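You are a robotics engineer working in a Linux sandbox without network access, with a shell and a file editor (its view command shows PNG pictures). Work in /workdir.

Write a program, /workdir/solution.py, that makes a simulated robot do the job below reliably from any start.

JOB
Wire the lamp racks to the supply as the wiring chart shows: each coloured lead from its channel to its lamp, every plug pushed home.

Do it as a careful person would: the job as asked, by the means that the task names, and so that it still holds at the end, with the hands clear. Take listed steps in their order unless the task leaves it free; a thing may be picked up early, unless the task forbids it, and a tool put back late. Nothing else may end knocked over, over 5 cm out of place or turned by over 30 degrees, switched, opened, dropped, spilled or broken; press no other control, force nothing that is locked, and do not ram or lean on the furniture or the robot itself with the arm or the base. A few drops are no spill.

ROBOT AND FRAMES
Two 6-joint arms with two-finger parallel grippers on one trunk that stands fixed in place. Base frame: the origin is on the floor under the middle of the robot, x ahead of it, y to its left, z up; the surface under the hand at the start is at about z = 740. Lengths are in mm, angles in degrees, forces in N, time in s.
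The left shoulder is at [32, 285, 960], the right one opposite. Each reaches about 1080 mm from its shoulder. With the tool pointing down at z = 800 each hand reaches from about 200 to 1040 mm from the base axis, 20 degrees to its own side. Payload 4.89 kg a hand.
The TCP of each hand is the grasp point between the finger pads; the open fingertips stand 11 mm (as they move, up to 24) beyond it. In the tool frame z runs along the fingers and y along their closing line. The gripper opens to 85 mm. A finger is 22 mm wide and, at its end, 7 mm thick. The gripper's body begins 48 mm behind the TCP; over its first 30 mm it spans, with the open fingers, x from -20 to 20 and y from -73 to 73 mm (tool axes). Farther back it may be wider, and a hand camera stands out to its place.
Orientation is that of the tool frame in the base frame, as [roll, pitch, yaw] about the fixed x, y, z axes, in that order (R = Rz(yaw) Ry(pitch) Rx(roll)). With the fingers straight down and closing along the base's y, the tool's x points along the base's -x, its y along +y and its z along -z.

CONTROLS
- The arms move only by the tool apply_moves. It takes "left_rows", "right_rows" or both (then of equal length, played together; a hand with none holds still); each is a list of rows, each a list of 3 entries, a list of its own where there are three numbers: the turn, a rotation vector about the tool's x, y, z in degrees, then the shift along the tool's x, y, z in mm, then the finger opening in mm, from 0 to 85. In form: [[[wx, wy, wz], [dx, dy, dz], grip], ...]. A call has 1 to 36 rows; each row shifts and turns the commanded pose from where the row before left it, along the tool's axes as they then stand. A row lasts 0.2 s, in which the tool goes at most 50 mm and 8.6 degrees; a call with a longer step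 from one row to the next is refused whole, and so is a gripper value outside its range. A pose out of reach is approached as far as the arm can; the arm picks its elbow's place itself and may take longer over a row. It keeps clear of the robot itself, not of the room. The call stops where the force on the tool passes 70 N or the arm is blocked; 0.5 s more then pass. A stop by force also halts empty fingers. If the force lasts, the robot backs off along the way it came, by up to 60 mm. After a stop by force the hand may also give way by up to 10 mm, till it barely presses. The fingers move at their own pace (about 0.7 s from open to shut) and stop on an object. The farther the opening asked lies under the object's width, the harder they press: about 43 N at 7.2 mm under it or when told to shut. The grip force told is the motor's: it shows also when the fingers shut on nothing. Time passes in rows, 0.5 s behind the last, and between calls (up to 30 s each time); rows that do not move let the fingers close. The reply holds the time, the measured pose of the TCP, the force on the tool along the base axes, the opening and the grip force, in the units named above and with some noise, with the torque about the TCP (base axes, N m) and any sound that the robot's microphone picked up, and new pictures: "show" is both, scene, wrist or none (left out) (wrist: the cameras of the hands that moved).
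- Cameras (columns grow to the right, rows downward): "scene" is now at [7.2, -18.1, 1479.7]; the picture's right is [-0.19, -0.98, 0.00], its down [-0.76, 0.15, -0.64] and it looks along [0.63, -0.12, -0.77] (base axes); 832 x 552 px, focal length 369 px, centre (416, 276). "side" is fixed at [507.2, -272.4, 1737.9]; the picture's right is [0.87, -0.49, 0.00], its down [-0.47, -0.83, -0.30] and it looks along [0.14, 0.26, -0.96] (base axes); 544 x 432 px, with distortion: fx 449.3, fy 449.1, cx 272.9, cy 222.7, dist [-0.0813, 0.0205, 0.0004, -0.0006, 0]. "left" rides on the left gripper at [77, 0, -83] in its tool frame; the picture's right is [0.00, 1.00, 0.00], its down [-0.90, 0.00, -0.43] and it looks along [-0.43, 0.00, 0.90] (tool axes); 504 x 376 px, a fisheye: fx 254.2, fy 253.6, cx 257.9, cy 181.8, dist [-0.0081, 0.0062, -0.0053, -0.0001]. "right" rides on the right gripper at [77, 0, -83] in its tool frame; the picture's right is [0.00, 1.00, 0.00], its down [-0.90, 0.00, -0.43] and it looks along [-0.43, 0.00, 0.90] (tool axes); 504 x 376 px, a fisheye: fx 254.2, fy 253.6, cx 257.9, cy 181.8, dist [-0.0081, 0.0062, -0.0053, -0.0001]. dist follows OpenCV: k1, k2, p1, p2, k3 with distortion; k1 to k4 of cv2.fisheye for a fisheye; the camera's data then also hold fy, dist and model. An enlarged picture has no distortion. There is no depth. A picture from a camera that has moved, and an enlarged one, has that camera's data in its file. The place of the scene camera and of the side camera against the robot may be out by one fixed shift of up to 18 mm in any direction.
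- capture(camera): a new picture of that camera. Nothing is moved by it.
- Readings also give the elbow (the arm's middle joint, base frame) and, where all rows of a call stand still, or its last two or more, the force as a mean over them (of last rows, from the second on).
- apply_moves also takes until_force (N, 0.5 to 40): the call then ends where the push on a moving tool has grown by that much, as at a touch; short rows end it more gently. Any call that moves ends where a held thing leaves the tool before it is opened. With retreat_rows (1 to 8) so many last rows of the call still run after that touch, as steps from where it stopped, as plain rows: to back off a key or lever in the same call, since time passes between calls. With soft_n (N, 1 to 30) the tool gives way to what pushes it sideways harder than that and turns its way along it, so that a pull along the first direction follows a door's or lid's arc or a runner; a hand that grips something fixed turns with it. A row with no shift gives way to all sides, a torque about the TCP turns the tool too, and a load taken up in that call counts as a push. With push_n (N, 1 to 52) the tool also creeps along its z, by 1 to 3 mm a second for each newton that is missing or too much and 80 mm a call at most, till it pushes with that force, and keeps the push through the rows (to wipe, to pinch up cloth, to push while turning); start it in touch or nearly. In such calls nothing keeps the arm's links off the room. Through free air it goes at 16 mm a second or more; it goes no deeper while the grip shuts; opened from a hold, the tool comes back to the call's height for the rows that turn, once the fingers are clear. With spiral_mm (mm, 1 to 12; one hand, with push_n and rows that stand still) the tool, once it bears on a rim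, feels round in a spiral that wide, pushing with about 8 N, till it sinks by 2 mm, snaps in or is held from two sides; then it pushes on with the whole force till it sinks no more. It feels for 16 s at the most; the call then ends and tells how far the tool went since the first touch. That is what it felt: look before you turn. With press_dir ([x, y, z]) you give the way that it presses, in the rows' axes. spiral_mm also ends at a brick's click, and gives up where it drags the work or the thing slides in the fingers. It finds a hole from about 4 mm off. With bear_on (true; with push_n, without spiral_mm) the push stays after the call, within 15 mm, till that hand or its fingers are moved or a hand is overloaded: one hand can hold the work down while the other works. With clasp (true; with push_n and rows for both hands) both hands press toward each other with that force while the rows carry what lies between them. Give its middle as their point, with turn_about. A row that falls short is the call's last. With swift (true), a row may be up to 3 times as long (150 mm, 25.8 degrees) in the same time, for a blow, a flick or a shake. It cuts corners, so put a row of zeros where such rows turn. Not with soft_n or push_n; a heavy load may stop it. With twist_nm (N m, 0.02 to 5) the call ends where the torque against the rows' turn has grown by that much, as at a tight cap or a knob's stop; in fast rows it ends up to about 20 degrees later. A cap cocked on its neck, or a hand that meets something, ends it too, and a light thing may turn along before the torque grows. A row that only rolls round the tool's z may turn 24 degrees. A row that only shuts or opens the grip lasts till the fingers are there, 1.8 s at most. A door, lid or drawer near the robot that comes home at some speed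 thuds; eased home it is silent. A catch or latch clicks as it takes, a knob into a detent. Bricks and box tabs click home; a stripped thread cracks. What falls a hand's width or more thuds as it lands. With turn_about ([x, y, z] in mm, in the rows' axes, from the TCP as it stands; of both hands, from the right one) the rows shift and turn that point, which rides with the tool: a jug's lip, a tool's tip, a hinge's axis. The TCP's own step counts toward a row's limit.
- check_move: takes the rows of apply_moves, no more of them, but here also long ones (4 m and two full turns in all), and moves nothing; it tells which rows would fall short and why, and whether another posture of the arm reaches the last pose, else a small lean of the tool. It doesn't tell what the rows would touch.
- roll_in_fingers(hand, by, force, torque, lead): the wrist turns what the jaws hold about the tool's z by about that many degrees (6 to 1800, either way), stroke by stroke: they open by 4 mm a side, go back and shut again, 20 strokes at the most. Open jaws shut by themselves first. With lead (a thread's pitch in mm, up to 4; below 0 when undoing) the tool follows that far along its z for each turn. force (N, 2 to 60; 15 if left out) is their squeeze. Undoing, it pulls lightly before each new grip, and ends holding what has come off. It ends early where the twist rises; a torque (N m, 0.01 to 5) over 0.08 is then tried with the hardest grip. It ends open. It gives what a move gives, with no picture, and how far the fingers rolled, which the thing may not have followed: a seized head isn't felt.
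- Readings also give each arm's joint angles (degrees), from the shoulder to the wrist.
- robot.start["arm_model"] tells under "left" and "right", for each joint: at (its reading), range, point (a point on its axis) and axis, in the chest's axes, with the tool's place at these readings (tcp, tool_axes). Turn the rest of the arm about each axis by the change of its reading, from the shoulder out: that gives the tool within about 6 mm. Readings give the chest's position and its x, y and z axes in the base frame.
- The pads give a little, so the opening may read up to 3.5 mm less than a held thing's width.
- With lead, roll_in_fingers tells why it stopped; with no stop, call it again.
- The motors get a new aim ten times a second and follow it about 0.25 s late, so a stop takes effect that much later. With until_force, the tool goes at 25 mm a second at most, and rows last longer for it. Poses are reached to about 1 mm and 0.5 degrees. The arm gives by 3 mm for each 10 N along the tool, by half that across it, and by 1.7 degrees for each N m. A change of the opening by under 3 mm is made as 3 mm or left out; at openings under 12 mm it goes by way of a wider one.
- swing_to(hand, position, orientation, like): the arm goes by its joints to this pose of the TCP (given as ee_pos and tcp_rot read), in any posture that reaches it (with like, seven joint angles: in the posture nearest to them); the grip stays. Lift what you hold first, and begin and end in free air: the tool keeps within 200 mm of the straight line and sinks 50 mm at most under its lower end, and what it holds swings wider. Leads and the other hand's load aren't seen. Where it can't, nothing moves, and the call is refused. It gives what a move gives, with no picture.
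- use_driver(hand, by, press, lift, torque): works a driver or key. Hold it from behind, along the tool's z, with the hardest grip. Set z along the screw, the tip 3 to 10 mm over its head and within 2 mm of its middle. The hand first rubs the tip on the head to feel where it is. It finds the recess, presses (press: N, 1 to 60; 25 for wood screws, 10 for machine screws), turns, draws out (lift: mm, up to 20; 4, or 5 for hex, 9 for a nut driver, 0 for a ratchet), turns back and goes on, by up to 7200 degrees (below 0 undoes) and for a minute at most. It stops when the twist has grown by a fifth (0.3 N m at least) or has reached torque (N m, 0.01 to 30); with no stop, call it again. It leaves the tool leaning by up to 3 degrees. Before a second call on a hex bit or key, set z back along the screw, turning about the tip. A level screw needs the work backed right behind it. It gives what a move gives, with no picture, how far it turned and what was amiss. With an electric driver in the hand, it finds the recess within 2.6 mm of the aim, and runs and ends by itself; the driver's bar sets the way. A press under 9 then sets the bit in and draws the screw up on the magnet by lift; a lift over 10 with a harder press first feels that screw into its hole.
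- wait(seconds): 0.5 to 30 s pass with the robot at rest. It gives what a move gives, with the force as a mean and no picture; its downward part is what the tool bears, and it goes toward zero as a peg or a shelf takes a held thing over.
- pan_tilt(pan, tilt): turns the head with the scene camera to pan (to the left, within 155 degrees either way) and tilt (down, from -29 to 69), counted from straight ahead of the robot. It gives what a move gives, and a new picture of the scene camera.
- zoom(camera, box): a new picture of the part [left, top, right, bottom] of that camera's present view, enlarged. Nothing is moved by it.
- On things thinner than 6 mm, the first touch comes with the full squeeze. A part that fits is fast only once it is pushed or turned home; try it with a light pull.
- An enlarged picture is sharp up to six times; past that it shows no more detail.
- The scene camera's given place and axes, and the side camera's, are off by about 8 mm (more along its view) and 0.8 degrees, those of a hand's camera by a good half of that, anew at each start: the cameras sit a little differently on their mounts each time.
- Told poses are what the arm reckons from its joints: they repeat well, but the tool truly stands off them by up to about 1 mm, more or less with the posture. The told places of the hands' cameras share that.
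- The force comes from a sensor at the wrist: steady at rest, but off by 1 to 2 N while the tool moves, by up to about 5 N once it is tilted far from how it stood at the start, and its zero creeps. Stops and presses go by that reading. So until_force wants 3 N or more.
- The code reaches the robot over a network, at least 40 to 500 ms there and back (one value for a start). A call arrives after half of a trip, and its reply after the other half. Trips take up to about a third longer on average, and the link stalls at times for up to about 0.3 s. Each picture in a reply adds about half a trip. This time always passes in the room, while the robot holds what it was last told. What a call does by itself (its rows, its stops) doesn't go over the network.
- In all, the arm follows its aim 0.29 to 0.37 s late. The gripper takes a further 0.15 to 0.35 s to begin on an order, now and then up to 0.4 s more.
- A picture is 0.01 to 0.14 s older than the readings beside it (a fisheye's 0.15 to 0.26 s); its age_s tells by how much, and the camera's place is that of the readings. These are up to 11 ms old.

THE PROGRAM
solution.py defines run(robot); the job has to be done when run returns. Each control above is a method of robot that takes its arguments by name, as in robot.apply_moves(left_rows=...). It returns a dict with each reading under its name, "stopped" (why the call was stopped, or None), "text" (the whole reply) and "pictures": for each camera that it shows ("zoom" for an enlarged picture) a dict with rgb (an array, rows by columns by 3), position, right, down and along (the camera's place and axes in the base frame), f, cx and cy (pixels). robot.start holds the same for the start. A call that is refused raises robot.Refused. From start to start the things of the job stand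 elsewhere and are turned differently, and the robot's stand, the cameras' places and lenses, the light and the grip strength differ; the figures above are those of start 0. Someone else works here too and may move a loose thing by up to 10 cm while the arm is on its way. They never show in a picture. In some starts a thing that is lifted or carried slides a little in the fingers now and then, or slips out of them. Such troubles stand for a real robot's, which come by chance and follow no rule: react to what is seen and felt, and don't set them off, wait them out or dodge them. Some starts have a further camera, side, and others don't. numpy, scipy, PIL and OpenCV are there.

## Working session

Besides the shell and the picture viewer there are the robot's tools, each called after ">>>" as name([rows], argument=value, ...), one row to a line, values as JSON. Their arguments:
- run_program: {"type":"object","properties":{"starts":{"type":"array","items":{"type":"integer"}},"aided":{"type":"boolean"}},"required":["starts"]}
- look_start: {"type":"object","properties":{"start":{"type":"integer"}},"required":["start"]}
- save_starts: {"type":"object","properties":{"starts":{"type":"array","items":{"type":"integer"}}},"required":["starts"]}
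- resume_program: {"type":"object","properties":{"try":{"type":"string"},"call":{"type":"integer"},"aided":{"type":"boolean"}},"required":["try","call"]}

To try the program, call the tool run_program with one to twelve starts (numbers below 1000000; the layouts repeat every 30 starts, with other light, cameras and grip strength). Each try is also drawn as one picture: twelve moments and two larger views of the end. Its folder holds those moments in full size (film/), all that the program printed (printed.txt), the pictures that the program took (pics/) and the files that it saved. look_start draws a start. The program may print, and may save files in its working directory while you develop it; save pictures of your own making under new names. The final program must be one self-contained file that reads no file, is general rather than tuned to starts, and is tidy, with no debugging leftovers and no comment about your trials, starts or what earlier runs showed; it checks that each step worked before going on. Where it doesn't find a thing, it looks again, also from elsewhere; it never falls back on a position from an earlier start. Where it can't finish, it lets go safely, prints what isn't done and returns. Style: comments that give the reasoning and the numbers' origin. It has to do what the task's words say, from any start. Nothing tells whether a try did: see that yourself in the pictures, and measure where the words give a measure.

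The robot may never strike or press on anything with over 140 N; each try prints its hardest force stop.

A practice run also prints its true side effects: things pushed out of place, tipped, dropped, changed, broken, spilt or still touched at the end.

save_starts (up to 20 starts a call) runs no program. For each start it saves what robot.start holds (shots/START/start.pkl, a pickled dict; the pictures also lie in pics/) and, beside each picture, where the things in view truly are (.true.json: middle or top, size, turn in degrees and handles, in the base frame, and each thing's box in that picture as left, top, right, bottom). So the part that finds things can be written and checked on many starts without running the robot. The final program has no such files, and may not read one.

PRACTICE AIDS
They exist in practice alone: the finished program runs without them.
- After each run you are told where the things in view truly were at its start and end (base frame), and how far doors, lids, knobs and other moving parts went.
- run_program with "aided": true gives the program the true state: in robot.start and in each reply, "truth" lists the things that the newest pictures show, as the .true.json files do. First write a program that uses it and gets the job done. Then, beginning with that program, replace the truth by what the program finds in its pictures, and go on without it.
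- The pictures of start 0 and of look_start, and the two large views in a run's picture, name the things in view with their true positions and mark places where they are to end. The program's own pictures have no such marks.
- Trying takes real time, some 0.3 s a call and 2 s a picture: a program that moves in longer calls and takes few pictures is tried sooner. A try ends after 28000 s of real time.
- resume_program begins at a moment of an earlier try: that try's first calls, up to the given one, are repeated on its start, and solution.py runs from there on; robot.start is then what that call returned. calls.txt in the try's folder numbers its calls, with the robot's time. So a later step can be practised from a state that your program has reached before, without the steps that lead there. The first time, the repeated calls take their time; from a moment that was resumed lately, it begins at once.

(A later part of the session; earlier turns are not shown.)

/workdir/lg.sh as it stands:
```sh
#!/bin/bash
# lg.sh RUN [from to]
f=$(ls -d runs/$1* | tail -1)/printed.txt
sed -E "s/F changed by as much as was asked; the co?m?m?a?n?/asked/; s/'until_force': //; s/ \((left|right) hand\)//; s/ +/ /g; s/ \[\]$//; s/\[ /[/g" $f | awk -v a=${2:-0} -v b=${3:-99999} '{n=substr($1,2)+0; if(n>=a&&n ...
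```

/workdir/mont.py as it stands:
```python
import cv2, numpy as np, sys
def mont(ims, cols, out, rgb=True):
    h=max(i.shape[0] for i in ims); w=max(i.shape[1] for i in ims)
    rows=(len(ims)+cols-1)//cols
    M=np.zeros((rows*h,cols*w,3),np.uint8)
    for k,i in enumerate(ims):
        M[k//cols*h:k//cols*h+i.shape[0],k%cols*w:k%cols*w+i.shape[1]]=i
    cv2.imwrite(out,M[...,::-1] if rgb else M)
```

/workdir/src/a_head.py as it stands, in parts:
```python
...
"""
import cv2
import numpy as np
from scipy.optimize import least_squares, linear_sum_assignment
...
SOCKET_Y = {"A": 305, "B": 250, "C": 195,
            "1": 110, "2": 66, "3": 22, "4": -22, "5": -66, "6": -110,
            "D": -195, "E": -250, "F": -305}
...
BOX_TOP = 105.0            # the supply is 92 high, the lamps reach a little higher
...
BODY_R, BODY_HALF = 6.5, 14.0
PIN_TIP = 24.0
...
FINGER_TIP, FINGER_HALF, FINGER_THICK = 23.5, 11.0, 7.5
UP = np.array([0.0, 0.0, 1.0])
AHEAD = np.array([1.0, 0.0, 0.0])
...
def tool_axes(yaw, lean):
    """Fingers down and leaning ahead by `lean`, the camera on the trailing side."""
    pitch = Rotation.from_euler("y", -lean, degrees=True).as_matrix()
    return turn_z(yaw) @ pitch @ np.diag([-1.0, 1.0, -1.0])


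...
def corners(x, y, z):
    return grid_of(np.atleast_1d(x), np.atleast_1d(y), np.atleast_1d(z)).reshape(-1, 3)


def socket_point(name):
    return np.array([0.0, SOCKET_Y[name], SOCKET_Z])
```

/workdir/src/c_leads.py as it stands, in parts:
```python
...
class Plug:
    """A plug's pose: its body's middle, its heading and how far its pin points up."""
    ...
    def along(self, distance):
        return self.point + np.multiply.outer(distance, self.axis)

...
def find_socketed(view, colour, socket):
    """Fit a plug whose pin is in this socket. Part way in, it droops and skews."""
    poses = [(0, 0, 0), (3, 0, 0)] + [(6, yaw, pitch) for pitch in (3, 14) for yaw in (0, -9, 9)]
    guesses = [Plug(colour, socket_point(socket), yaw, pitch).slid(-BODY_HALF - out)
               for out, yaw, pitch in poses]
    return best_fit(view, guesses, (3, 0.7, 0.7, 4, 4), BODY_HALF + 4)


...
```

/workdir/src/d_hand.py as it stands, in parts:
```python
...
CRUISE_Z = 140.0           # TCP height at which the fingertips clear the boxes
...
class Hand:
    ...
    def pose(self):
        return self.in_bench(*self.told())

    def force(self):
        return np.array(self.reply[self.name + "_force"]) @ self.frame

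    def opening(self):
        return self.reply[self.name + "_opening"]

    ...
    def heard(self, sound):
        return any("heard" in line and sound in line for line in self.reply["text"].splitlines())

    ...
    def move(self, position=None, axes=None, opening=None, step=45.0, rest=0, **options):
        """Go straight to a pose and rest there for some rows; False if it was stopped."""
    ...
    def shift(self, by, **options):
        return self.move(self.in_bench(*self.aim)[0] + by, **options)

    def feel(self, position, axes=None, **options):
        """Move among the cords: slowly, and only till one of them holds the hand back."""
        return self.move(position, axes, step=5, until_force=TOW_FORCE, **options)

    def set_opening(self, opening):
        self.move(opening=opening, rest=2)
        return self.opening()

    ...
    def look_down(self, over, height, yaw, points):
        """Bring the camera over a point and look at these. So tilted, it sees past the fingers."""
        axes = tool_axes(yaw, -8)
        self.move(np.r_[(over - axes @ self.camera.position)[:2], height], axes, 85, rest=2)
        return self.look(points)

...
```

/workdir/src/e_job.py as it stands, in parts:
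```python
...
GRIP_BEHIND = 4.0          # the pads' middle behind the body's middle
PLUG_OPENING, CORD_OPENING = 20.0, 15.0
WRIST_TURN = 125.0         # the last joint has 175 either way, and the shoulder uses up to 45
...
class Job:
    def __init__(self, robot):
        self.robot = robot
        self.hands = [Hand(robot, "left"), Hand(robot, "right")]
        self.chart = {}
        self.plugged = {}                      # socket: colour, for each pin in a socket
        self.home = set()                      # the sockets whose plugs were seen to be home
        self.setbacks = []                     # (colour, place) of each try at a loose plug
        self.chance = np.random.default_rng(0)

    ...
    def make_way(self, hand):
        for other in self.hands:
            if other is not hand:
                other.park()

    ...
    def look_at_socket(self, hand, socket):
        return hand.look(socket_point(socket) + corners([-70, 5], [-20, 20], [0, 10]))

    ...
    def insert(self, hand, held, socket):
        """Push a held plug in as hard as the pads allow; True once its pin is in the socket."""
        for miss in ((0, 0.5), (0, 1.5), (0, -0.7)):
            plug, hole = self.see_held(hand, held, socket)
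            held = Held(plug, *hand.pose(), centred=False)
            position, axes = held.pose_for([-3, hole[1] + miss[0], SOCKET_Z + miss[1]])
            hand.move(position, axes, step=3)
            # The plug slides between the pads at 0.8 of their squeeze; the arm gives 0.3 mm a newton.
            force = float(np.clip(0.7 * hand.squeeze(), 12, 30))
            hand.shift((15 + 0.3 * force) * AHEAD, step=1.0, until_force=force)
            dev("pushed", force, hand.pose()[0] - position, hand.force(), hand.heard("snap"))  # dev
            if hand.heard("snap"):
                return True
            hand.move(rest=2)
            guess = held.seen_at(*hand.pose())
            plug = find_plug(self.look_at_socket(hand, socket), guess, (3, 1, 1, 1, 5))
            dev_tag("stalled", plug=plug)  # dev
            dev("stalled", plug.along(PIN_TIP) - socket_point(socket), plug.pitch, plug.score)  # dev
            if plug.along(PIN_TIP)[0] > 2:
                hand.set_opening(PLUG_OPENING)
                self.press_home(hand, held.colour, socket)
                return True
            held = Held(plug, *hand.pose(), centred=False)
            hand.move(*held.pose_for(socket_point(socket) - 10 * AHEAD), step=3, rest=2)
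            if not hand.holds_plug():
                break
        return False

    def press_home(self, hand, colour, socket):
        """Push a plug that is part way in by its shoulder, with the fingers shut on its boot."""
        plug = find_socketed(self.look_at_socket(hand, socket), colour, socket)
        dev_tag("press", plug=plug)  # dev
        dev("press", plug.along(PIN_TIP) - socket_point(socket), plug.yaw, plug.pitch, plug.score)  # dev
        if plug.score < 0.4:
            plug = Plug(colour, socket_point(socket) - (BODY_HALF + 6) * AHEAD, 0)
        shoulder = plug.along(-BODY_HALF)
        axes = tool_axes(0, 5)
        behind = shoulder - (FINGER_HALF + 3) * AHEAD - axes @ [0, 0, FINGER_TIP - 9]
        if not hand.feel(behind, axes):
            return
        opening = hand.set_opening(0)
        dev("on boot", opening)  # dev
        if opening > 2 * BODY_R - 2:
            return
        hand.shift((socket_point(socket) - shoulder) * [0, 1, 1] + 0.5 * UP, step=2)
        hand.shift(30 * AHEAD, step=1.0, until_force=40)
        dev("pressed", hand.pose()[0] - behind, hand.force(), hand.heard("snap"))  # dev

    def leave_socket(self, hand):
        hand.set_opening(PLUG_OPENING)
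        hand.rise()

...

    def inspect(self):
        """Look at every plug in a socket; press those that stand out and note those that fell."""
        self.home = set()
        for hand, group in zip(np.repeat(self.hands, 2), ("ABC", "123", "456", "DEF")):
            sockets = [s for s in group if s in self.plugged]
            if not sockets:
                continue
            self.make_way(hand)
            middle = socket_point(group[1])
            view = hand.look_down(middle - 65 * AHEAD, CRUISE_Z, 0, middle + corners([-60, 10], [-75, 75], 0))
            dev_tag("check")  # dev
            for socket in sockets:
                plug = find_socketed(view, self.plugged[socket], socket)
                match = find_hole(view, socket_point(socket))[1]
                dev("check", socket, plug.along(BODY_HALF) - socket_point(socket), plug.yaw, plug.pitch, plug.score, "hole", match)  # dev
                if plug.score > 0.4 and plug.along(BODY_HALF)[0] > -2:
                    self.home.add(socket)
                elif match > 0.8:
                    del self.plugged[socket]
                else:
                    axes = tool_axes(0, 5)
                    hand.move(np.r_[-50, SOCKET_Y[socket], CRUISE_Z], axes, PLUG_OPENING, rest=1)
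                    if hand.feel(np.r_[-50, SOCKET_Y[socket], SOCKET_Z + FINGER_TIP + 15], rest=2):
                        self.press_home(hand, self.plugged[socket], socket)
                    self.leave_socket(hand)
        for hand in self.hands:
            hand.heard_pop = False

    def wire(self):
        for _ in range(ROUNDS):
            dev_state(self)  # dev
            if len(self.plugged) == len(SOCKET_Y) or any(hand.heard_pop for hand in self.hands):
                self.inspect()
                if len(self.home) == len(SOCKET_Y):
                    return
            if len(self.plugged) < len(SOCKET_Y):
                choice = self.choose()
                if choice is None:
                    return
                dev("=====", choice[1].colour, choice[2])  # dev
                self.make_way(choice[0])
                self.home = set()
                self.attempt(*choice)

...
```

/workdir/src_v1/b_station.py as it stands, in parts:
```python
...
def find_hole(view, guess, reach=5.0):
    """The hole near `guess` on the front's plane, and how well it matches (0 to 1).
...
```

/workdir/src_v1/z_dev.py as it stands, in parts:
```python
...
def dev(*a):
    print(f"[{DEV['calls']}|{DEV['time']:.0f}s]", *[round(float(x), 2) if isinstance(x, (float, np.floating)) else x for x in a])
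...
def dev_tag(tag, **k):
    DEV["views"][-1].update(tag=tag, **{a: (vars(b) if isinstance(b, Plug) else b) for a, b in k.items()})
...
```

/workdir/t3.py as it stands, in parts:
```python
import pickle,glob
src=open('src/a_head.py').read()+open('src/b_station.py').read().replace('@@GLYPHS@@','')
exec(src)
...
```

>>> resume_program(try="011_start15", call=341)

```text
start 15: the program ran to its end; ended at 777 s after 31 calls; force stops 2, the hardest at 125 N; side effects: none; picture: runs/015_start15/film.png
truly, at the start (base frame, mm): red lead middle [388.0, 173.0, 746.0]; red plug middle [501.0, 140.0, 747.0], turned -112.0 degrees; red plug middle [470.0, 96.0, 746.0], turned -121.0 degrees; yellow lead middle [420.0, 190.0, 744.0]; yellow plug middle [514.0, 256.0, 746.0], turned -70.0 degrees; yellow plug middle [536.0, 204.0, 746.0], turned -68.0 degrees; blue lead middle [487.0, -110.0, 743.0]; blue plug middle [587.0, -44.0, 746.0], turned -69.0 degrees; blue plug middle [598.0, -102.0, 746.0], turned -68.0 degrees; green lead middle [412.0, -184.0, 744.0]; green plug middle [519.0, -213.0, 746.0], turned -118.0 degrees; green plug middle [501.0, -262.0, 746.0], turned -119.0 degrees; white lead middle [395.0, -112.0, 745.0]; white plug middle [519.0, -119.0, 747.0], turned -100.0 degrees; white plug middle [489.0, -154.0, 747.0], turned -95.0 degrees; black lead middle [311.0, -299.0, 741.0]
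truly, at the end (base frame, mm): red lead middle [541.0, 116.0, 781.0]; red plug middle [615.0, 234.0, 788.0], turned 93.0 degrees; red plug middle [616.0, 40.0, 788.0], turned 90.0 degrees; yellow lead middle [510.0, 56.0, 773.0]; yellow plug middle [615.0, 125.0, 788.0], turned -90.0 degrees; yellow plug middle [615.0, -4.0, 788.0], turned -91.0 degrees; blue lead middle [525.0, 60.0, 778.0]; blue plug middle [611.0, 176.0, 746.0], turned -50.0 degrees; blue plug middle [615.0, -49.0, 788.0], turned -88.0 degrees; green lead middle [514.0, -177.0, 765.0]; green plug middle [616.0, -92.0, 788.0], turned -90.0 degrees; green plug middle [616.0, -265.0, 788.0], turned -90.0 degrees; white lead middle [523.0, -255.0, 767.0]; white plug middle [616.0, -137.0, 787.0], turned -89.0 degrees; white plug middle [616.0, -375.0, 788.0], turned -91.0 degrees; black lead middle [572.0, -185.0, 786.0]
[343|707s]    move l [  1.  254.6 137.9] aim [ -0.3 253.9 140. ] F [-0.3 -0.1  0.3] op 85.3 ASTRAY {}  []
[344|707s] check A [-0.2  0.  -0.2] 2.46 1.33 1.0 hole 0.55
[344|707s] check B [-7.3 -1.5 -1.3] 12.33 10.04 1.0 hole 0.47
[347|714s] press [1.4 0.4 0.2] 11.7 7.47 0.87
[348|717s]    move l [-49.9 242.9  57.5] aim [-50.7 242.7  57.4] F [ 0.4 -0.2  0.7] op 20.2  {'until_force': 7.0}  ['heard: pop']
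[349|719s] on boot 0.0
[351|727s]    move l [-25.  250.6  61.7] aim [-20.7 250.   62.6] F [-13.1   0.7   1.4] op 0.0 ASTRAY {'until_force': 40}  []
[351|727s] pressed [25.8  7.9  4.4] [-13.1   0.7   1.4] False
[352|730s]    move l [-27.  250.7  61.5] aim [-25.  250.6  61.7] F [-2.2 -0.4  0.1] op 20.2 ASTRAY {}  []
[353|731s]    move l [-26.4 250.5  62.8] aim [-70.  250.7 240. ] F [-0.9 -0.6  0.7] op 20.2 ASTRAY {'until_force': 5} st 2 (left hand): F changed by as much as was asked; the com []
[355|741s] check C [-0.3  0.3 -0.3] 0.31 0.39 1.0 hole 0.06
[356|744s]    move l [  1.1  69.1 138.7] aim [ -0.3  69.9 140. ] F [-0.7 -0.4 -0.4] op 85.0 ASTRAY {}  []
[357|744s] check 1 [-0.3  0.2 -0.3] -0.37 1.44 1.0 hole 0.53
[357|744s] check 2 [-1.1  0.2 -0.2] -0.71 0.95 1.0 hole 0.15
[357|744s] check 3 [-1.4  0.  -0.5] 1.76 2.36 1.0 hole 0.49
[359|752s]    move r [ -6.3 -63.5 138.4] aim [ -5.1 -64.  140. ] F [-0.3  0.1 -0.3] op 85.3 ASTRAY {}  []
[360|752s] check 4 [ 0.4  0.3 -0.4] -0.35 2.44 1.0 hole 0.54
[360|752s] check 5 [-0.2  0.2 -0.3] 0.89 1.52 1.0 hole -0.08
[360|752s] check 6 [-0.2  0.6 -0.2] -3.46 0.77 1.0 hole 0.48
[362|755s] check D [-0.6 -0.1 -0.6] -0.74 2.71 1.0 hole 0.55
[362|755s] check E [-0.8  0.1 -0.3] -1.14 1.76 1.0 hole 0.48
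[362|755s] check F [-1.2  0.2  0. ] -1.32 -0.17 1.0 hole 0.1
[365|762s] check A [-0.3 -0.2 -0.2] 2.66 1.2 1.0 hole 0.54
[365|762s] check B [ 2.5 -0.2  0. ] 0.79 -0.16 0.26 hole 0.93
[365|762s] check C [-0.2 -0.  -0.3] 0.42 0.92 1.0 hole 0.08
[367|766s] check 1 [-0.1  0.  -0.3] -0.35 1.39 1.0 hole 0.53
[367|766s] check 2 [-0.8 -0.1 -0.2] -0.73 0.73 1.0 hole 0.06
[367|766s] check 3 [-1.2 -0.2 -0.4] 1.73 1.92 1.0 hole 0.48
[370|774s] check 4 [ 0.3  0.1 -0.4] -0.28 2.37 1.0 hole 0.54
[370|774s] check 5 [-0.4  0.1 -0.2] 1.01 1.39 1.0 hole -0.09
[370|774s] check 6 [-0.3  0.4 -0.2] -3.38 1.22 1.0 hole 0.47
[372|777s] check D [-0.7 -0.1 -0.5] -0.63 2.35 1.0 hole 0.55
[372|777s] check E [-0.9  0.  -0.3] -1.16 1.25 1.0 hole 0.48
[372|777s] check F [-1.1  0.1 -0. ] -1.16 0.06 1.0 hole 0.1
```

```bash
cd /workdir && python3 show.py 015 all 0 365
```

```text
runs/015_start15 6
```

View /workdir/v/a.png

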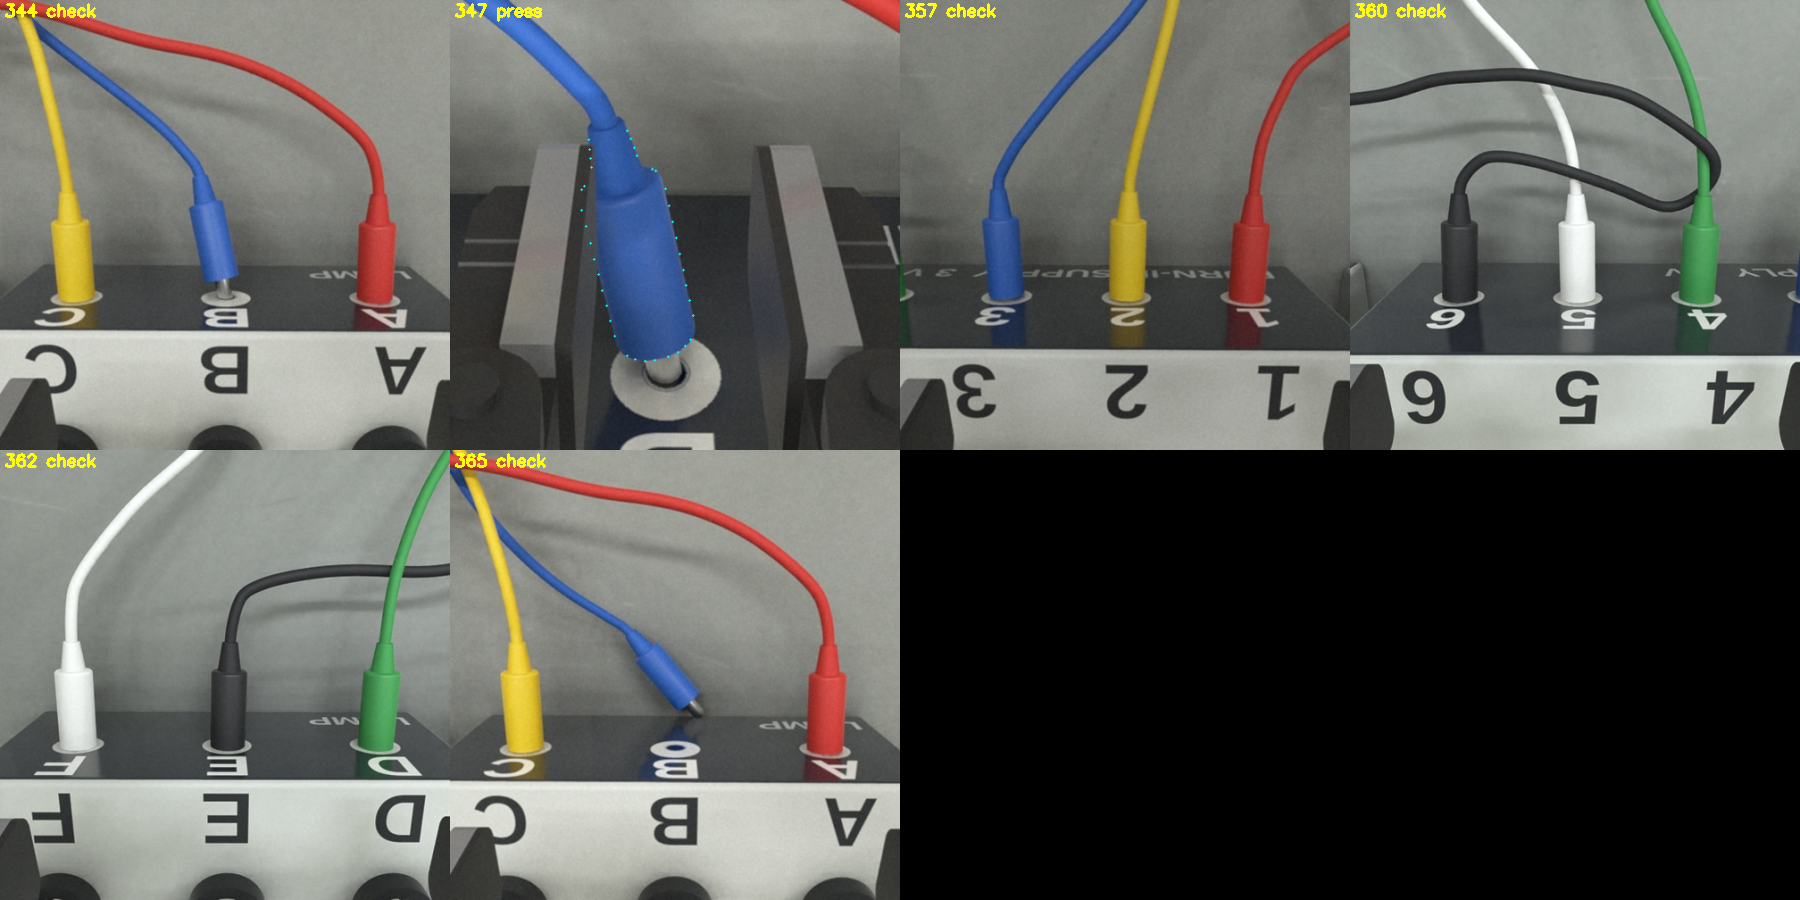

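```bash
cd /workdir && python3 - <<'E'
s=open('src/e_job.py').read()
old=s[s.index('    def press_home('):s.index('    def leave_socket(')]
new='''    def behind_shoulder(self, plug):
        """The tool's pose with the pads beside the plug's boot, 3 mm behind its body."""
        axes = tool_axes(0, 5)
        pads = plug.along(-BODY_HALF) - (FINGER_HALF + 3) * AHEAD
        return pads - axes @ [0, 0, FINGER_TIP - 9], axes

    def press_home(self, hand, plug, socket):
        """Push a plug that is part way in by its shoulder, with the fingers shut on its boot."""
        dev("press", plug.along(PIN_TIP) - socket_point(socket), plug.yaw, plug.pitch, plug.score)  # dev
        if plug.score < 0.4:
            plug = Plug(plug.colour, socket_point(socket) - (BODY_HALF + 6) * AHEAD, 0)
        position, axes = self.behind_shoulder(plug)
        if hand.pose()[0][2] > BOX_TOP:
            hand.move(np.r_[position[:2], CRUISE_Z], axes, PRESS_OPENING, rest=1)
        # Shut on the boot, the fingers read about 8.
        if hand.feel(position, axes) and 5 < hand.set_opening(0) < 11:
            dev("on boot", hand.opening())  # dev
            hand.shift((socket_point(socket) - plug.along(-BODY_HALF)) * [0, 1, 1] + 0.5 * UP, step=2)
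            hand.shift(30 * AHEAD, step=1.0, until_force=40)
            dev("pressed", hand.pose()[0], hand.force(), hand.heard("snap"))  # dev

'''
s=s.replace(old,new)
s=s.replace('''                hand.set_opening(PLUG_OPENING)
                self.press_home(hand, held.colour, socket)
''','''                hand.set_opening(PRESS_OPENING)
                hand.move(rest=1)
                plug = find_socketed(self.look_at_socket(hand, socket), held.colour, socket)
                dev_tag("press", plug=plug)  # dev
                self.press_home(hand, plug, socket)
''')
s=s.replace("PLUG_OPENING, CORD_OPENING = 20.0, 15.0","PLUG_OPENING, CORD_OPENING, PRESS_OPENING = 20.0, 15.0, 24.0")
old=s[s.index('    def inspect('):s.index('    def wire(')]
new='''    def inspect(self):
        """Look at every plug in a socket; press those that stand out and note those that fell."""
        self.home = set()
        for hand in self.hands:
            hand.heard_pop = False
        for hand, group in zip(np.repeat(self.hands, 2), ("ABC", "123", "456", "DEF")):
            sockets = [s for s in group if s in self.plugged]
            if not sockets:
                continue
            self.make_way(hand)
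            middle = socket_point(group[1])
            view = hand.look_down(middle - 65 * AHEAD, CRUISE_Z, 0, middle + corners([-60, 10], [-75, 75], 0))
            dev_tag("check")  # dev
            for socket in sockets:
                plug = find_socketed(view, self.plugged[socket], socket)
                match = find_hole(view, socket_point(socket))[1]
                gap = -plug.along(BODY_HALF)[0] if plug.score > 0.5 else np.inf
                dev("check", socket, gap, round(plug.yaw), round(plug.pitch), plug.score, "hole", match)  # dev
                # A plug that is home shows a gap within 1.2 mm of none; one that is not, 5 or more.
                if gap < (2.5 if self.presses[socket] else 1.5):
                    self.home.add(socket)
                elif match > 0.8:
                    del self.plugged[socket]
                elif self.presses[socket] < 4:
                    self.presses[socket] += 1
                    self.press_home(hand, plug, socket)
                    self.leave_socket(hand)

'''
s=s.replace(old,new)
s=s.replace('''        self.chance = np''','''        self.presses = Counter()               # socket: how often its plug was pressed after a check
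        self.chance = np''')
s=s.replace('''                self.inspect()
                if len(self.home) == len(SOCKET_Y):
                    return
''','''                presses = self.presses.copy()
                self.inspect()
                if len(self.plugged) == len(SOCKET_Y) and self.presses == presses:
                    return
''')
open('src/e_job.py','w').write(s)
s=open('src/a_head.py').read()
s=s.replace("import cv2\n","from collections import Counter\n\nimport cv2\n")
open('src/a_head.py','w').write(s)
E
cat > p3.py <<'E'
def probe(job, left, right):
    job.plugged = {s: c for c in job.chart for s in job.chart[c]}
    job.wire()
    print(job.home)
E
python3 build.py probe 011_start15 341 p3.py
```

```text
1329 lines
```

>>> resume_program(try="011_start15", call=341)

```text
start 15: the program ran to its end; ended at 2114 s after 1051 calls; force stops 0; side effects: none; picture: runs/016_start15/film.png
truly, at the start (base frame, mm): red lead middle [388.0, 173.0, 746.0]; red plug middle [501.0, 140.0, 747.0], turned -112.0 degrees; red plug middle [470.0, 96.0, 746.0], turned -121.0 degrees; yellow lead middle [420.0, 190.0, 744.0]; yellow plug middle [514.0, 256.0, 746.0], turned -70.0 degrees; yellow plug middle [536.0, 204.0, 746.0], turned -68.0 degrees; blue lead middle [487.0, -110.0, 743.0]; blue plug middle [587.0, -44.0, 746.0], turned -69.0 degrees; blue plug middle [598.0, -102.0, 746.0], turned -68.0 degrees; green lead middle [412.0, -184.0, 744.0]; green plug middle [519.0, -213.0, 746.0], turned -118.0 degrees; green plug middle [501.0, -262.0, 746.0], turned -119.0 degrees; white lead middle [395.0, -112.0, 745.0]; white plug middle [519.0, -119.0, 747.0], turned -100.0 degrees; white plug middle [489.0, -154.0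, 747.0], turned -95.0 degrees; black lead middle [311.0, -299.0, 741.0]
truly, at the end (base frame, mm): red lead middle [543.0, 116.0, 777.0]; red plug middle [615.0, 234.0, 788.0], turned 93.0 degrees; red plug middle [616.0, 40.0, 788.0], turned 90.0 degrees; yellow lead middle [509.0, 58.0, 770.0]; yellow plug middle [615.0, 125.0, 787.0], turned -90.0 degrees; yellow plug middle [615.0, -4.0, 788.0], turned -90.0 degrees; blue lead middle [511.0, 46.0, 774.0]; blue plug middle [607.0, 130.0, 749.0], turned -83.0 degrees; blue plug middle [615.0, -48.0, 788.0], turned -89.0 degrees; green lead middle [514.0, -177.0, 765.0]; green plug middle [616.0, -92.0, 788.0], turned -90.0 degrees; green plug middle [616.0, -265.0, 788.0], turned -90.0 degrees; white lead middle [523.0, -255.0, 767.0]; white plug middle [616.0, -137.0, 787.0], turned -89.0 degrees; white plug middle [616.0, -375.0, 788.0], turned -91.0 degrees; black lead middle [572.0, -185.0, 786.0]
82s] close
[1216|1887s]   option blue B [-108.   158.5] 30 0.65 (138, 12, -45) 3408
[1218|1890s]   option blue B [-21.8 202.2] 2 0.94 None 4372
[1222|1895s]   option blue B [-20.5 201. ] 10 0.9 None 4370
[1226|1900s] ===== blue B
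[1228|1903s] close
[1230|1905s] close
[1234|1910s]   option blue B [-20.8 200.5] 12 0.92 None 4371
[1236|1913s]   option blue B [-22. 202.] 2 0.93 None 4372
[1240|1918s]   option blue B [-20.5 201. ] 10 0.9 None 4370
[1244|1923s] ===== blue B
[1246|1926s] close
[1248|1928s] close
[1252|1933s]   option blue B [-21.5 200.5] 12 0.92 None 4522
[1254|1936s]   option blue B [-22.2 202.5] 2 0.94 None 4522
[1258|1941s]   option blue B [-20.2 201. ] 10 0.9 None 4520
[1262|1946s] ===== blue B
[1264|1950s] close
[1266|1951s] close
[1270|1956s]   option blue B [-20.8 200.5] 12 0.93 None 4671
[1272|1959s]   option blue B [-21.8 202.5] 2 0.93 None 4672
[1276|1964s]   option blue B [-20.5 201. ] 10 0.9 None 4670
[1280|1970s] ===== blue B
[1282|1973s] close
[1284|1975s] close
[1288|1980s]   option blue B [-21.5 200.5] 12 0.92 None 4822
[1290|1982s]   option blue B [-21.5 202.2] 2 0.95 None 4822
[1294|1988s]   option blue B [-20.5 201. ] 10 0.9 None 4820
[1298|1993s] ===== blue B
[1300|1996s] close
[1302|1998s] close
[1306|2003s]   option blue B [-107.8  157.8] 30 0.65 (141, 12, -45) 3558
[1308|2006s]   option blue B [-22. 202.] 2 0.94 None 4972
[1312|2011s]   option blue B [-20.5 201. ] 10 0.9 None 4970
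[1316|2016s] ===== blue B
[1318|2019s] close
[1320|2021s] close
[1324|2026s]   option blue B [-108.5  157.8] 30 0.66 (138, 12, -45) 3708
[1326|2029s]   option blue B [-21.5 202.5] 2 0.93 None 4972
[1330|2034s]   option blue B [-20.5 201. ] 10 0.9 None 4970
[1334|2039s] ===== blue B
[1336|2042s] close
[1338|2044s] close
[1342|2049s]   option blue B [-20.8 200.5] 12 0.93 None 4971
[1344|2052s]   option blue B [-21.5 202.2] 2 0.94 None 4972
[1348|2057s]   option blue B [-20.5 201. ] 10 0.9 None 4970
[1352|2062s] ===== blue B
[1354|2066s] close
[1356|2067s] close
[1360|2072s]   option blue B [-21.  200.5] 12 0.93 None 5121
[1362|2075s]   option blue B [-21.2 202.8] 2 0.94 None 5121
[1366|2080s]   option blue B [-20.5 201. ] 10 0.9 None 5120
[1370|2085s] ===== blue B
[1372|2089s] close
[1374|2090s] close
[1378|2095s]   option blue B [-20.8 200.5] 12 0.93 None 5271
[1380|2098s]   option blue B [-21.5 202.2] 2 0.93 None 5272
[1384|2103s]   option blue B [-20.5 200.2] 10 0.89 None 5270
[1388|2108s] ===== blue B
[1390|2112s] close
[1392|2114s] close
set()
```

```bash
cd /workdir; W=160 ./lg.sh 016 341 520 | grep -v "check [^B]" | head -90; python3 show.py 016 all 340 450
```

```text
[343|707s] move l [0.6 254.7 137.7] aim [-0.3 253.9 140. ] F [-0.7 -0.3 0. ] op 85.3 ASTRAY {}
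[344|707s] check B 7.48 12 10 1.0 hole 0.48
[344|707s] press [2.1 0.7 0.5] 12.27 10.11 1.0
[346|715s] move l [-48.9 242.7 57.2] aim [-49.7 242.7 55.9] F [0.7 -0.2 1.1] op 24.1 {7.0} ['heard: pop']
[347|717s] on boot 6.8
[348|718s] move l [-48.5 248.6 61.7] aim [-49.7 250. 62.6] F [-0. -0.6 -0.3] op 0.0 ASTRAY {} st 5: the held thing left the tool; the commande
[349|725s] move l [-25.4 248.2 58.3] aim [-18.5 248.6 61.7] F [-19.8 0.4 -2.3] op 0.0 ASTRAY {40}
[349|725s] pressed [-25.4 248.2 58.3] [-19.8 0.4 -2.3] False
[351|729s] move l [-26.3 247.7 59.6] aim [-70. 248. 240.] F [0.3 -0.2 0.4] op 20.2 ASTRAY {5} st 2: asked
[356|745s] move l [-199.8 591.7 278. ] aim [-199.9 590.7 280. ] F [0.1 -0.9 0.2] op 85.0 ASTRAY {}
[357|749s] move r [-6.6 -62.9 141. ] aim [-5.1 -64. 140. ] F [-0.5 -0.3 -0.2] op 85.3 ASTRAY {}
[363|759s] check B inf 0 -1 0.29 hole 0.93
[373|782s] option blue B [-17.5 248.5] 48 0.93 None -282
[373|782s] ===== blue B
[375|785s] close [-16.9 247.6 6.4] 46.05 [1.0, 0.71]
[375|785s] grips [] tows [151, 155, 171] tries 0
[375|785s] tow [-82. 173.9 6.4] 34.05 by [-52. -30. 0.] -0.0
[378|792s] move l [-81.5 174.1 34.2] aim [-82. 173.9 30.5] F [0.8 -0. 2.8] op 15.1 ASTRAY {5} st 11: asked
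[378|792s] touch 10.74 lean 0 run_in 0.0 cost 151.0
[378|792s] towed 15.1
[382|805s] option blue B [-18.2 235.2] 40 0.95 None -132
[382|805s] ===== blue B
[383|808s] move l [0.9 257.2 137.9] aim [2. 257.4 140. ] F [-0.1 -0.6 -0.5] op 85.3 ASTRAY {}
[384|808s] close [-18.6 234.2 6.5] 39.02 [1.0, 0.71]
[384|808s] grips [] tows [134, 135, 137] tries 1
[384|808s] tow [-122.7 166.7 6.5] -8.98 by [-60. 0. 0.] -0.0
[388|817s] touch 8.34 lean 0 run_in 0.0 cost 134.0
[388|817s] towed 15.1
[390|828s] move l [-68.6 168.1 239. ] aim [-70. 166.4 240. ] F [-0. -0.5 -0.3] op 18.0 ASTRAY {5}
[392|830s] option blue B [-20. 226.8] 32 0.94 None -130
[392|830s] ===== blue B
[394|832s] close [-20.4 225.6 6.5] 30.69 [1.0, 0.68]
[394|832s] grips [] tows [180, 183, 194] tries 1
[394|832s] tow [-118.7 160.9 6.5] 20.69 by [-60. 0. 0.] -0.0
[398|841s] touch 3.34 lean 0 run_in 0.0 cost 180.0
[398|841s] towed 15.1
[404|857s] option blue B [-21.2 200.2] 12 0.92 None -279
[404|857s] ===== blue B
[406|859s] close
[408|861s] close
[412|866s] option blue B [-20.8 201. ] 12 0.92 None -129
[412|866s] ===== blue B
[414|868s] close
[416|870s] close
[420|875s] option blue B [-20.8 200.5] 12 0.93 None 21
[420|875s] ===== blue B
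[422|878s] close
[424|879s] close
[425|882s] move l [-102.6 174.7 261.7] aim [-103.3 173.9 260. ] F [-0.3 -0.7 -0.9] op 85.3 ASTRAY {}
[428|884s] option blue B [-20.8 200.5] 12 0.92 None 171
[428|884s] ===== blue B
[430|887s] close
[432|888s] close
[436|893s] option blue B [-21. 201.] 12 0.92 None 321
[436|893s] ===== blue B
[438|896s] close
[440|898s] close
[444|902s] option blue B [-20.8 200.5] 12 0.93 None 471
[444|902s] ===== blue B
[446|905s] close
[448|907s] close
[452|912s] option blue B [-107. 158.5] 30 0.65 (141, 12, -45) -193
[452|912s] ===== blue B
[454|914s] close
[456|916s] close
[460|921s] option blue B [-20.8 200.5] 12 0.91 None 621
[462|924s] option blue B [-21.8 202.2] 2 0.93 None 622
[462|924s] ===== blue B
[464|927s] close
[466|929s] close
[470|934s] option blue B [-107.8 158.2] 30 0.65 (138, 12, -45) -42
[470|934s] ===== blue B
[472|936s] close
[474|938s] close
[478|943s] option blue B [-20.8 200.5] 12 0.93 None 771
[480|946s] option blue B [-22.5 202.2] 2 0.92 None 772
[480|946s] ===== blue B
[482|949s] close
[484|951s] close
[488|956s] option blue B [-106.5 158.8] 30 0.65 (142, 12, -45) 106
[488|956s] ===== blue B
[490|958s] close
[492|960s] close
[496|965s] option blue B [-20.8 200.5] 12 0.92 None 921
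[498|968s] option blue B [-21.8 202.2] 2 0.93 None 922
[500|970s] ===== blue B
[502|973s] close
[504|974s] close
[508|979s] option blue B [-107.8 158.2] 30 0.66 (140, 12, -45) 258
[508|979s] ===== blue B
runs/016_start15 24
```

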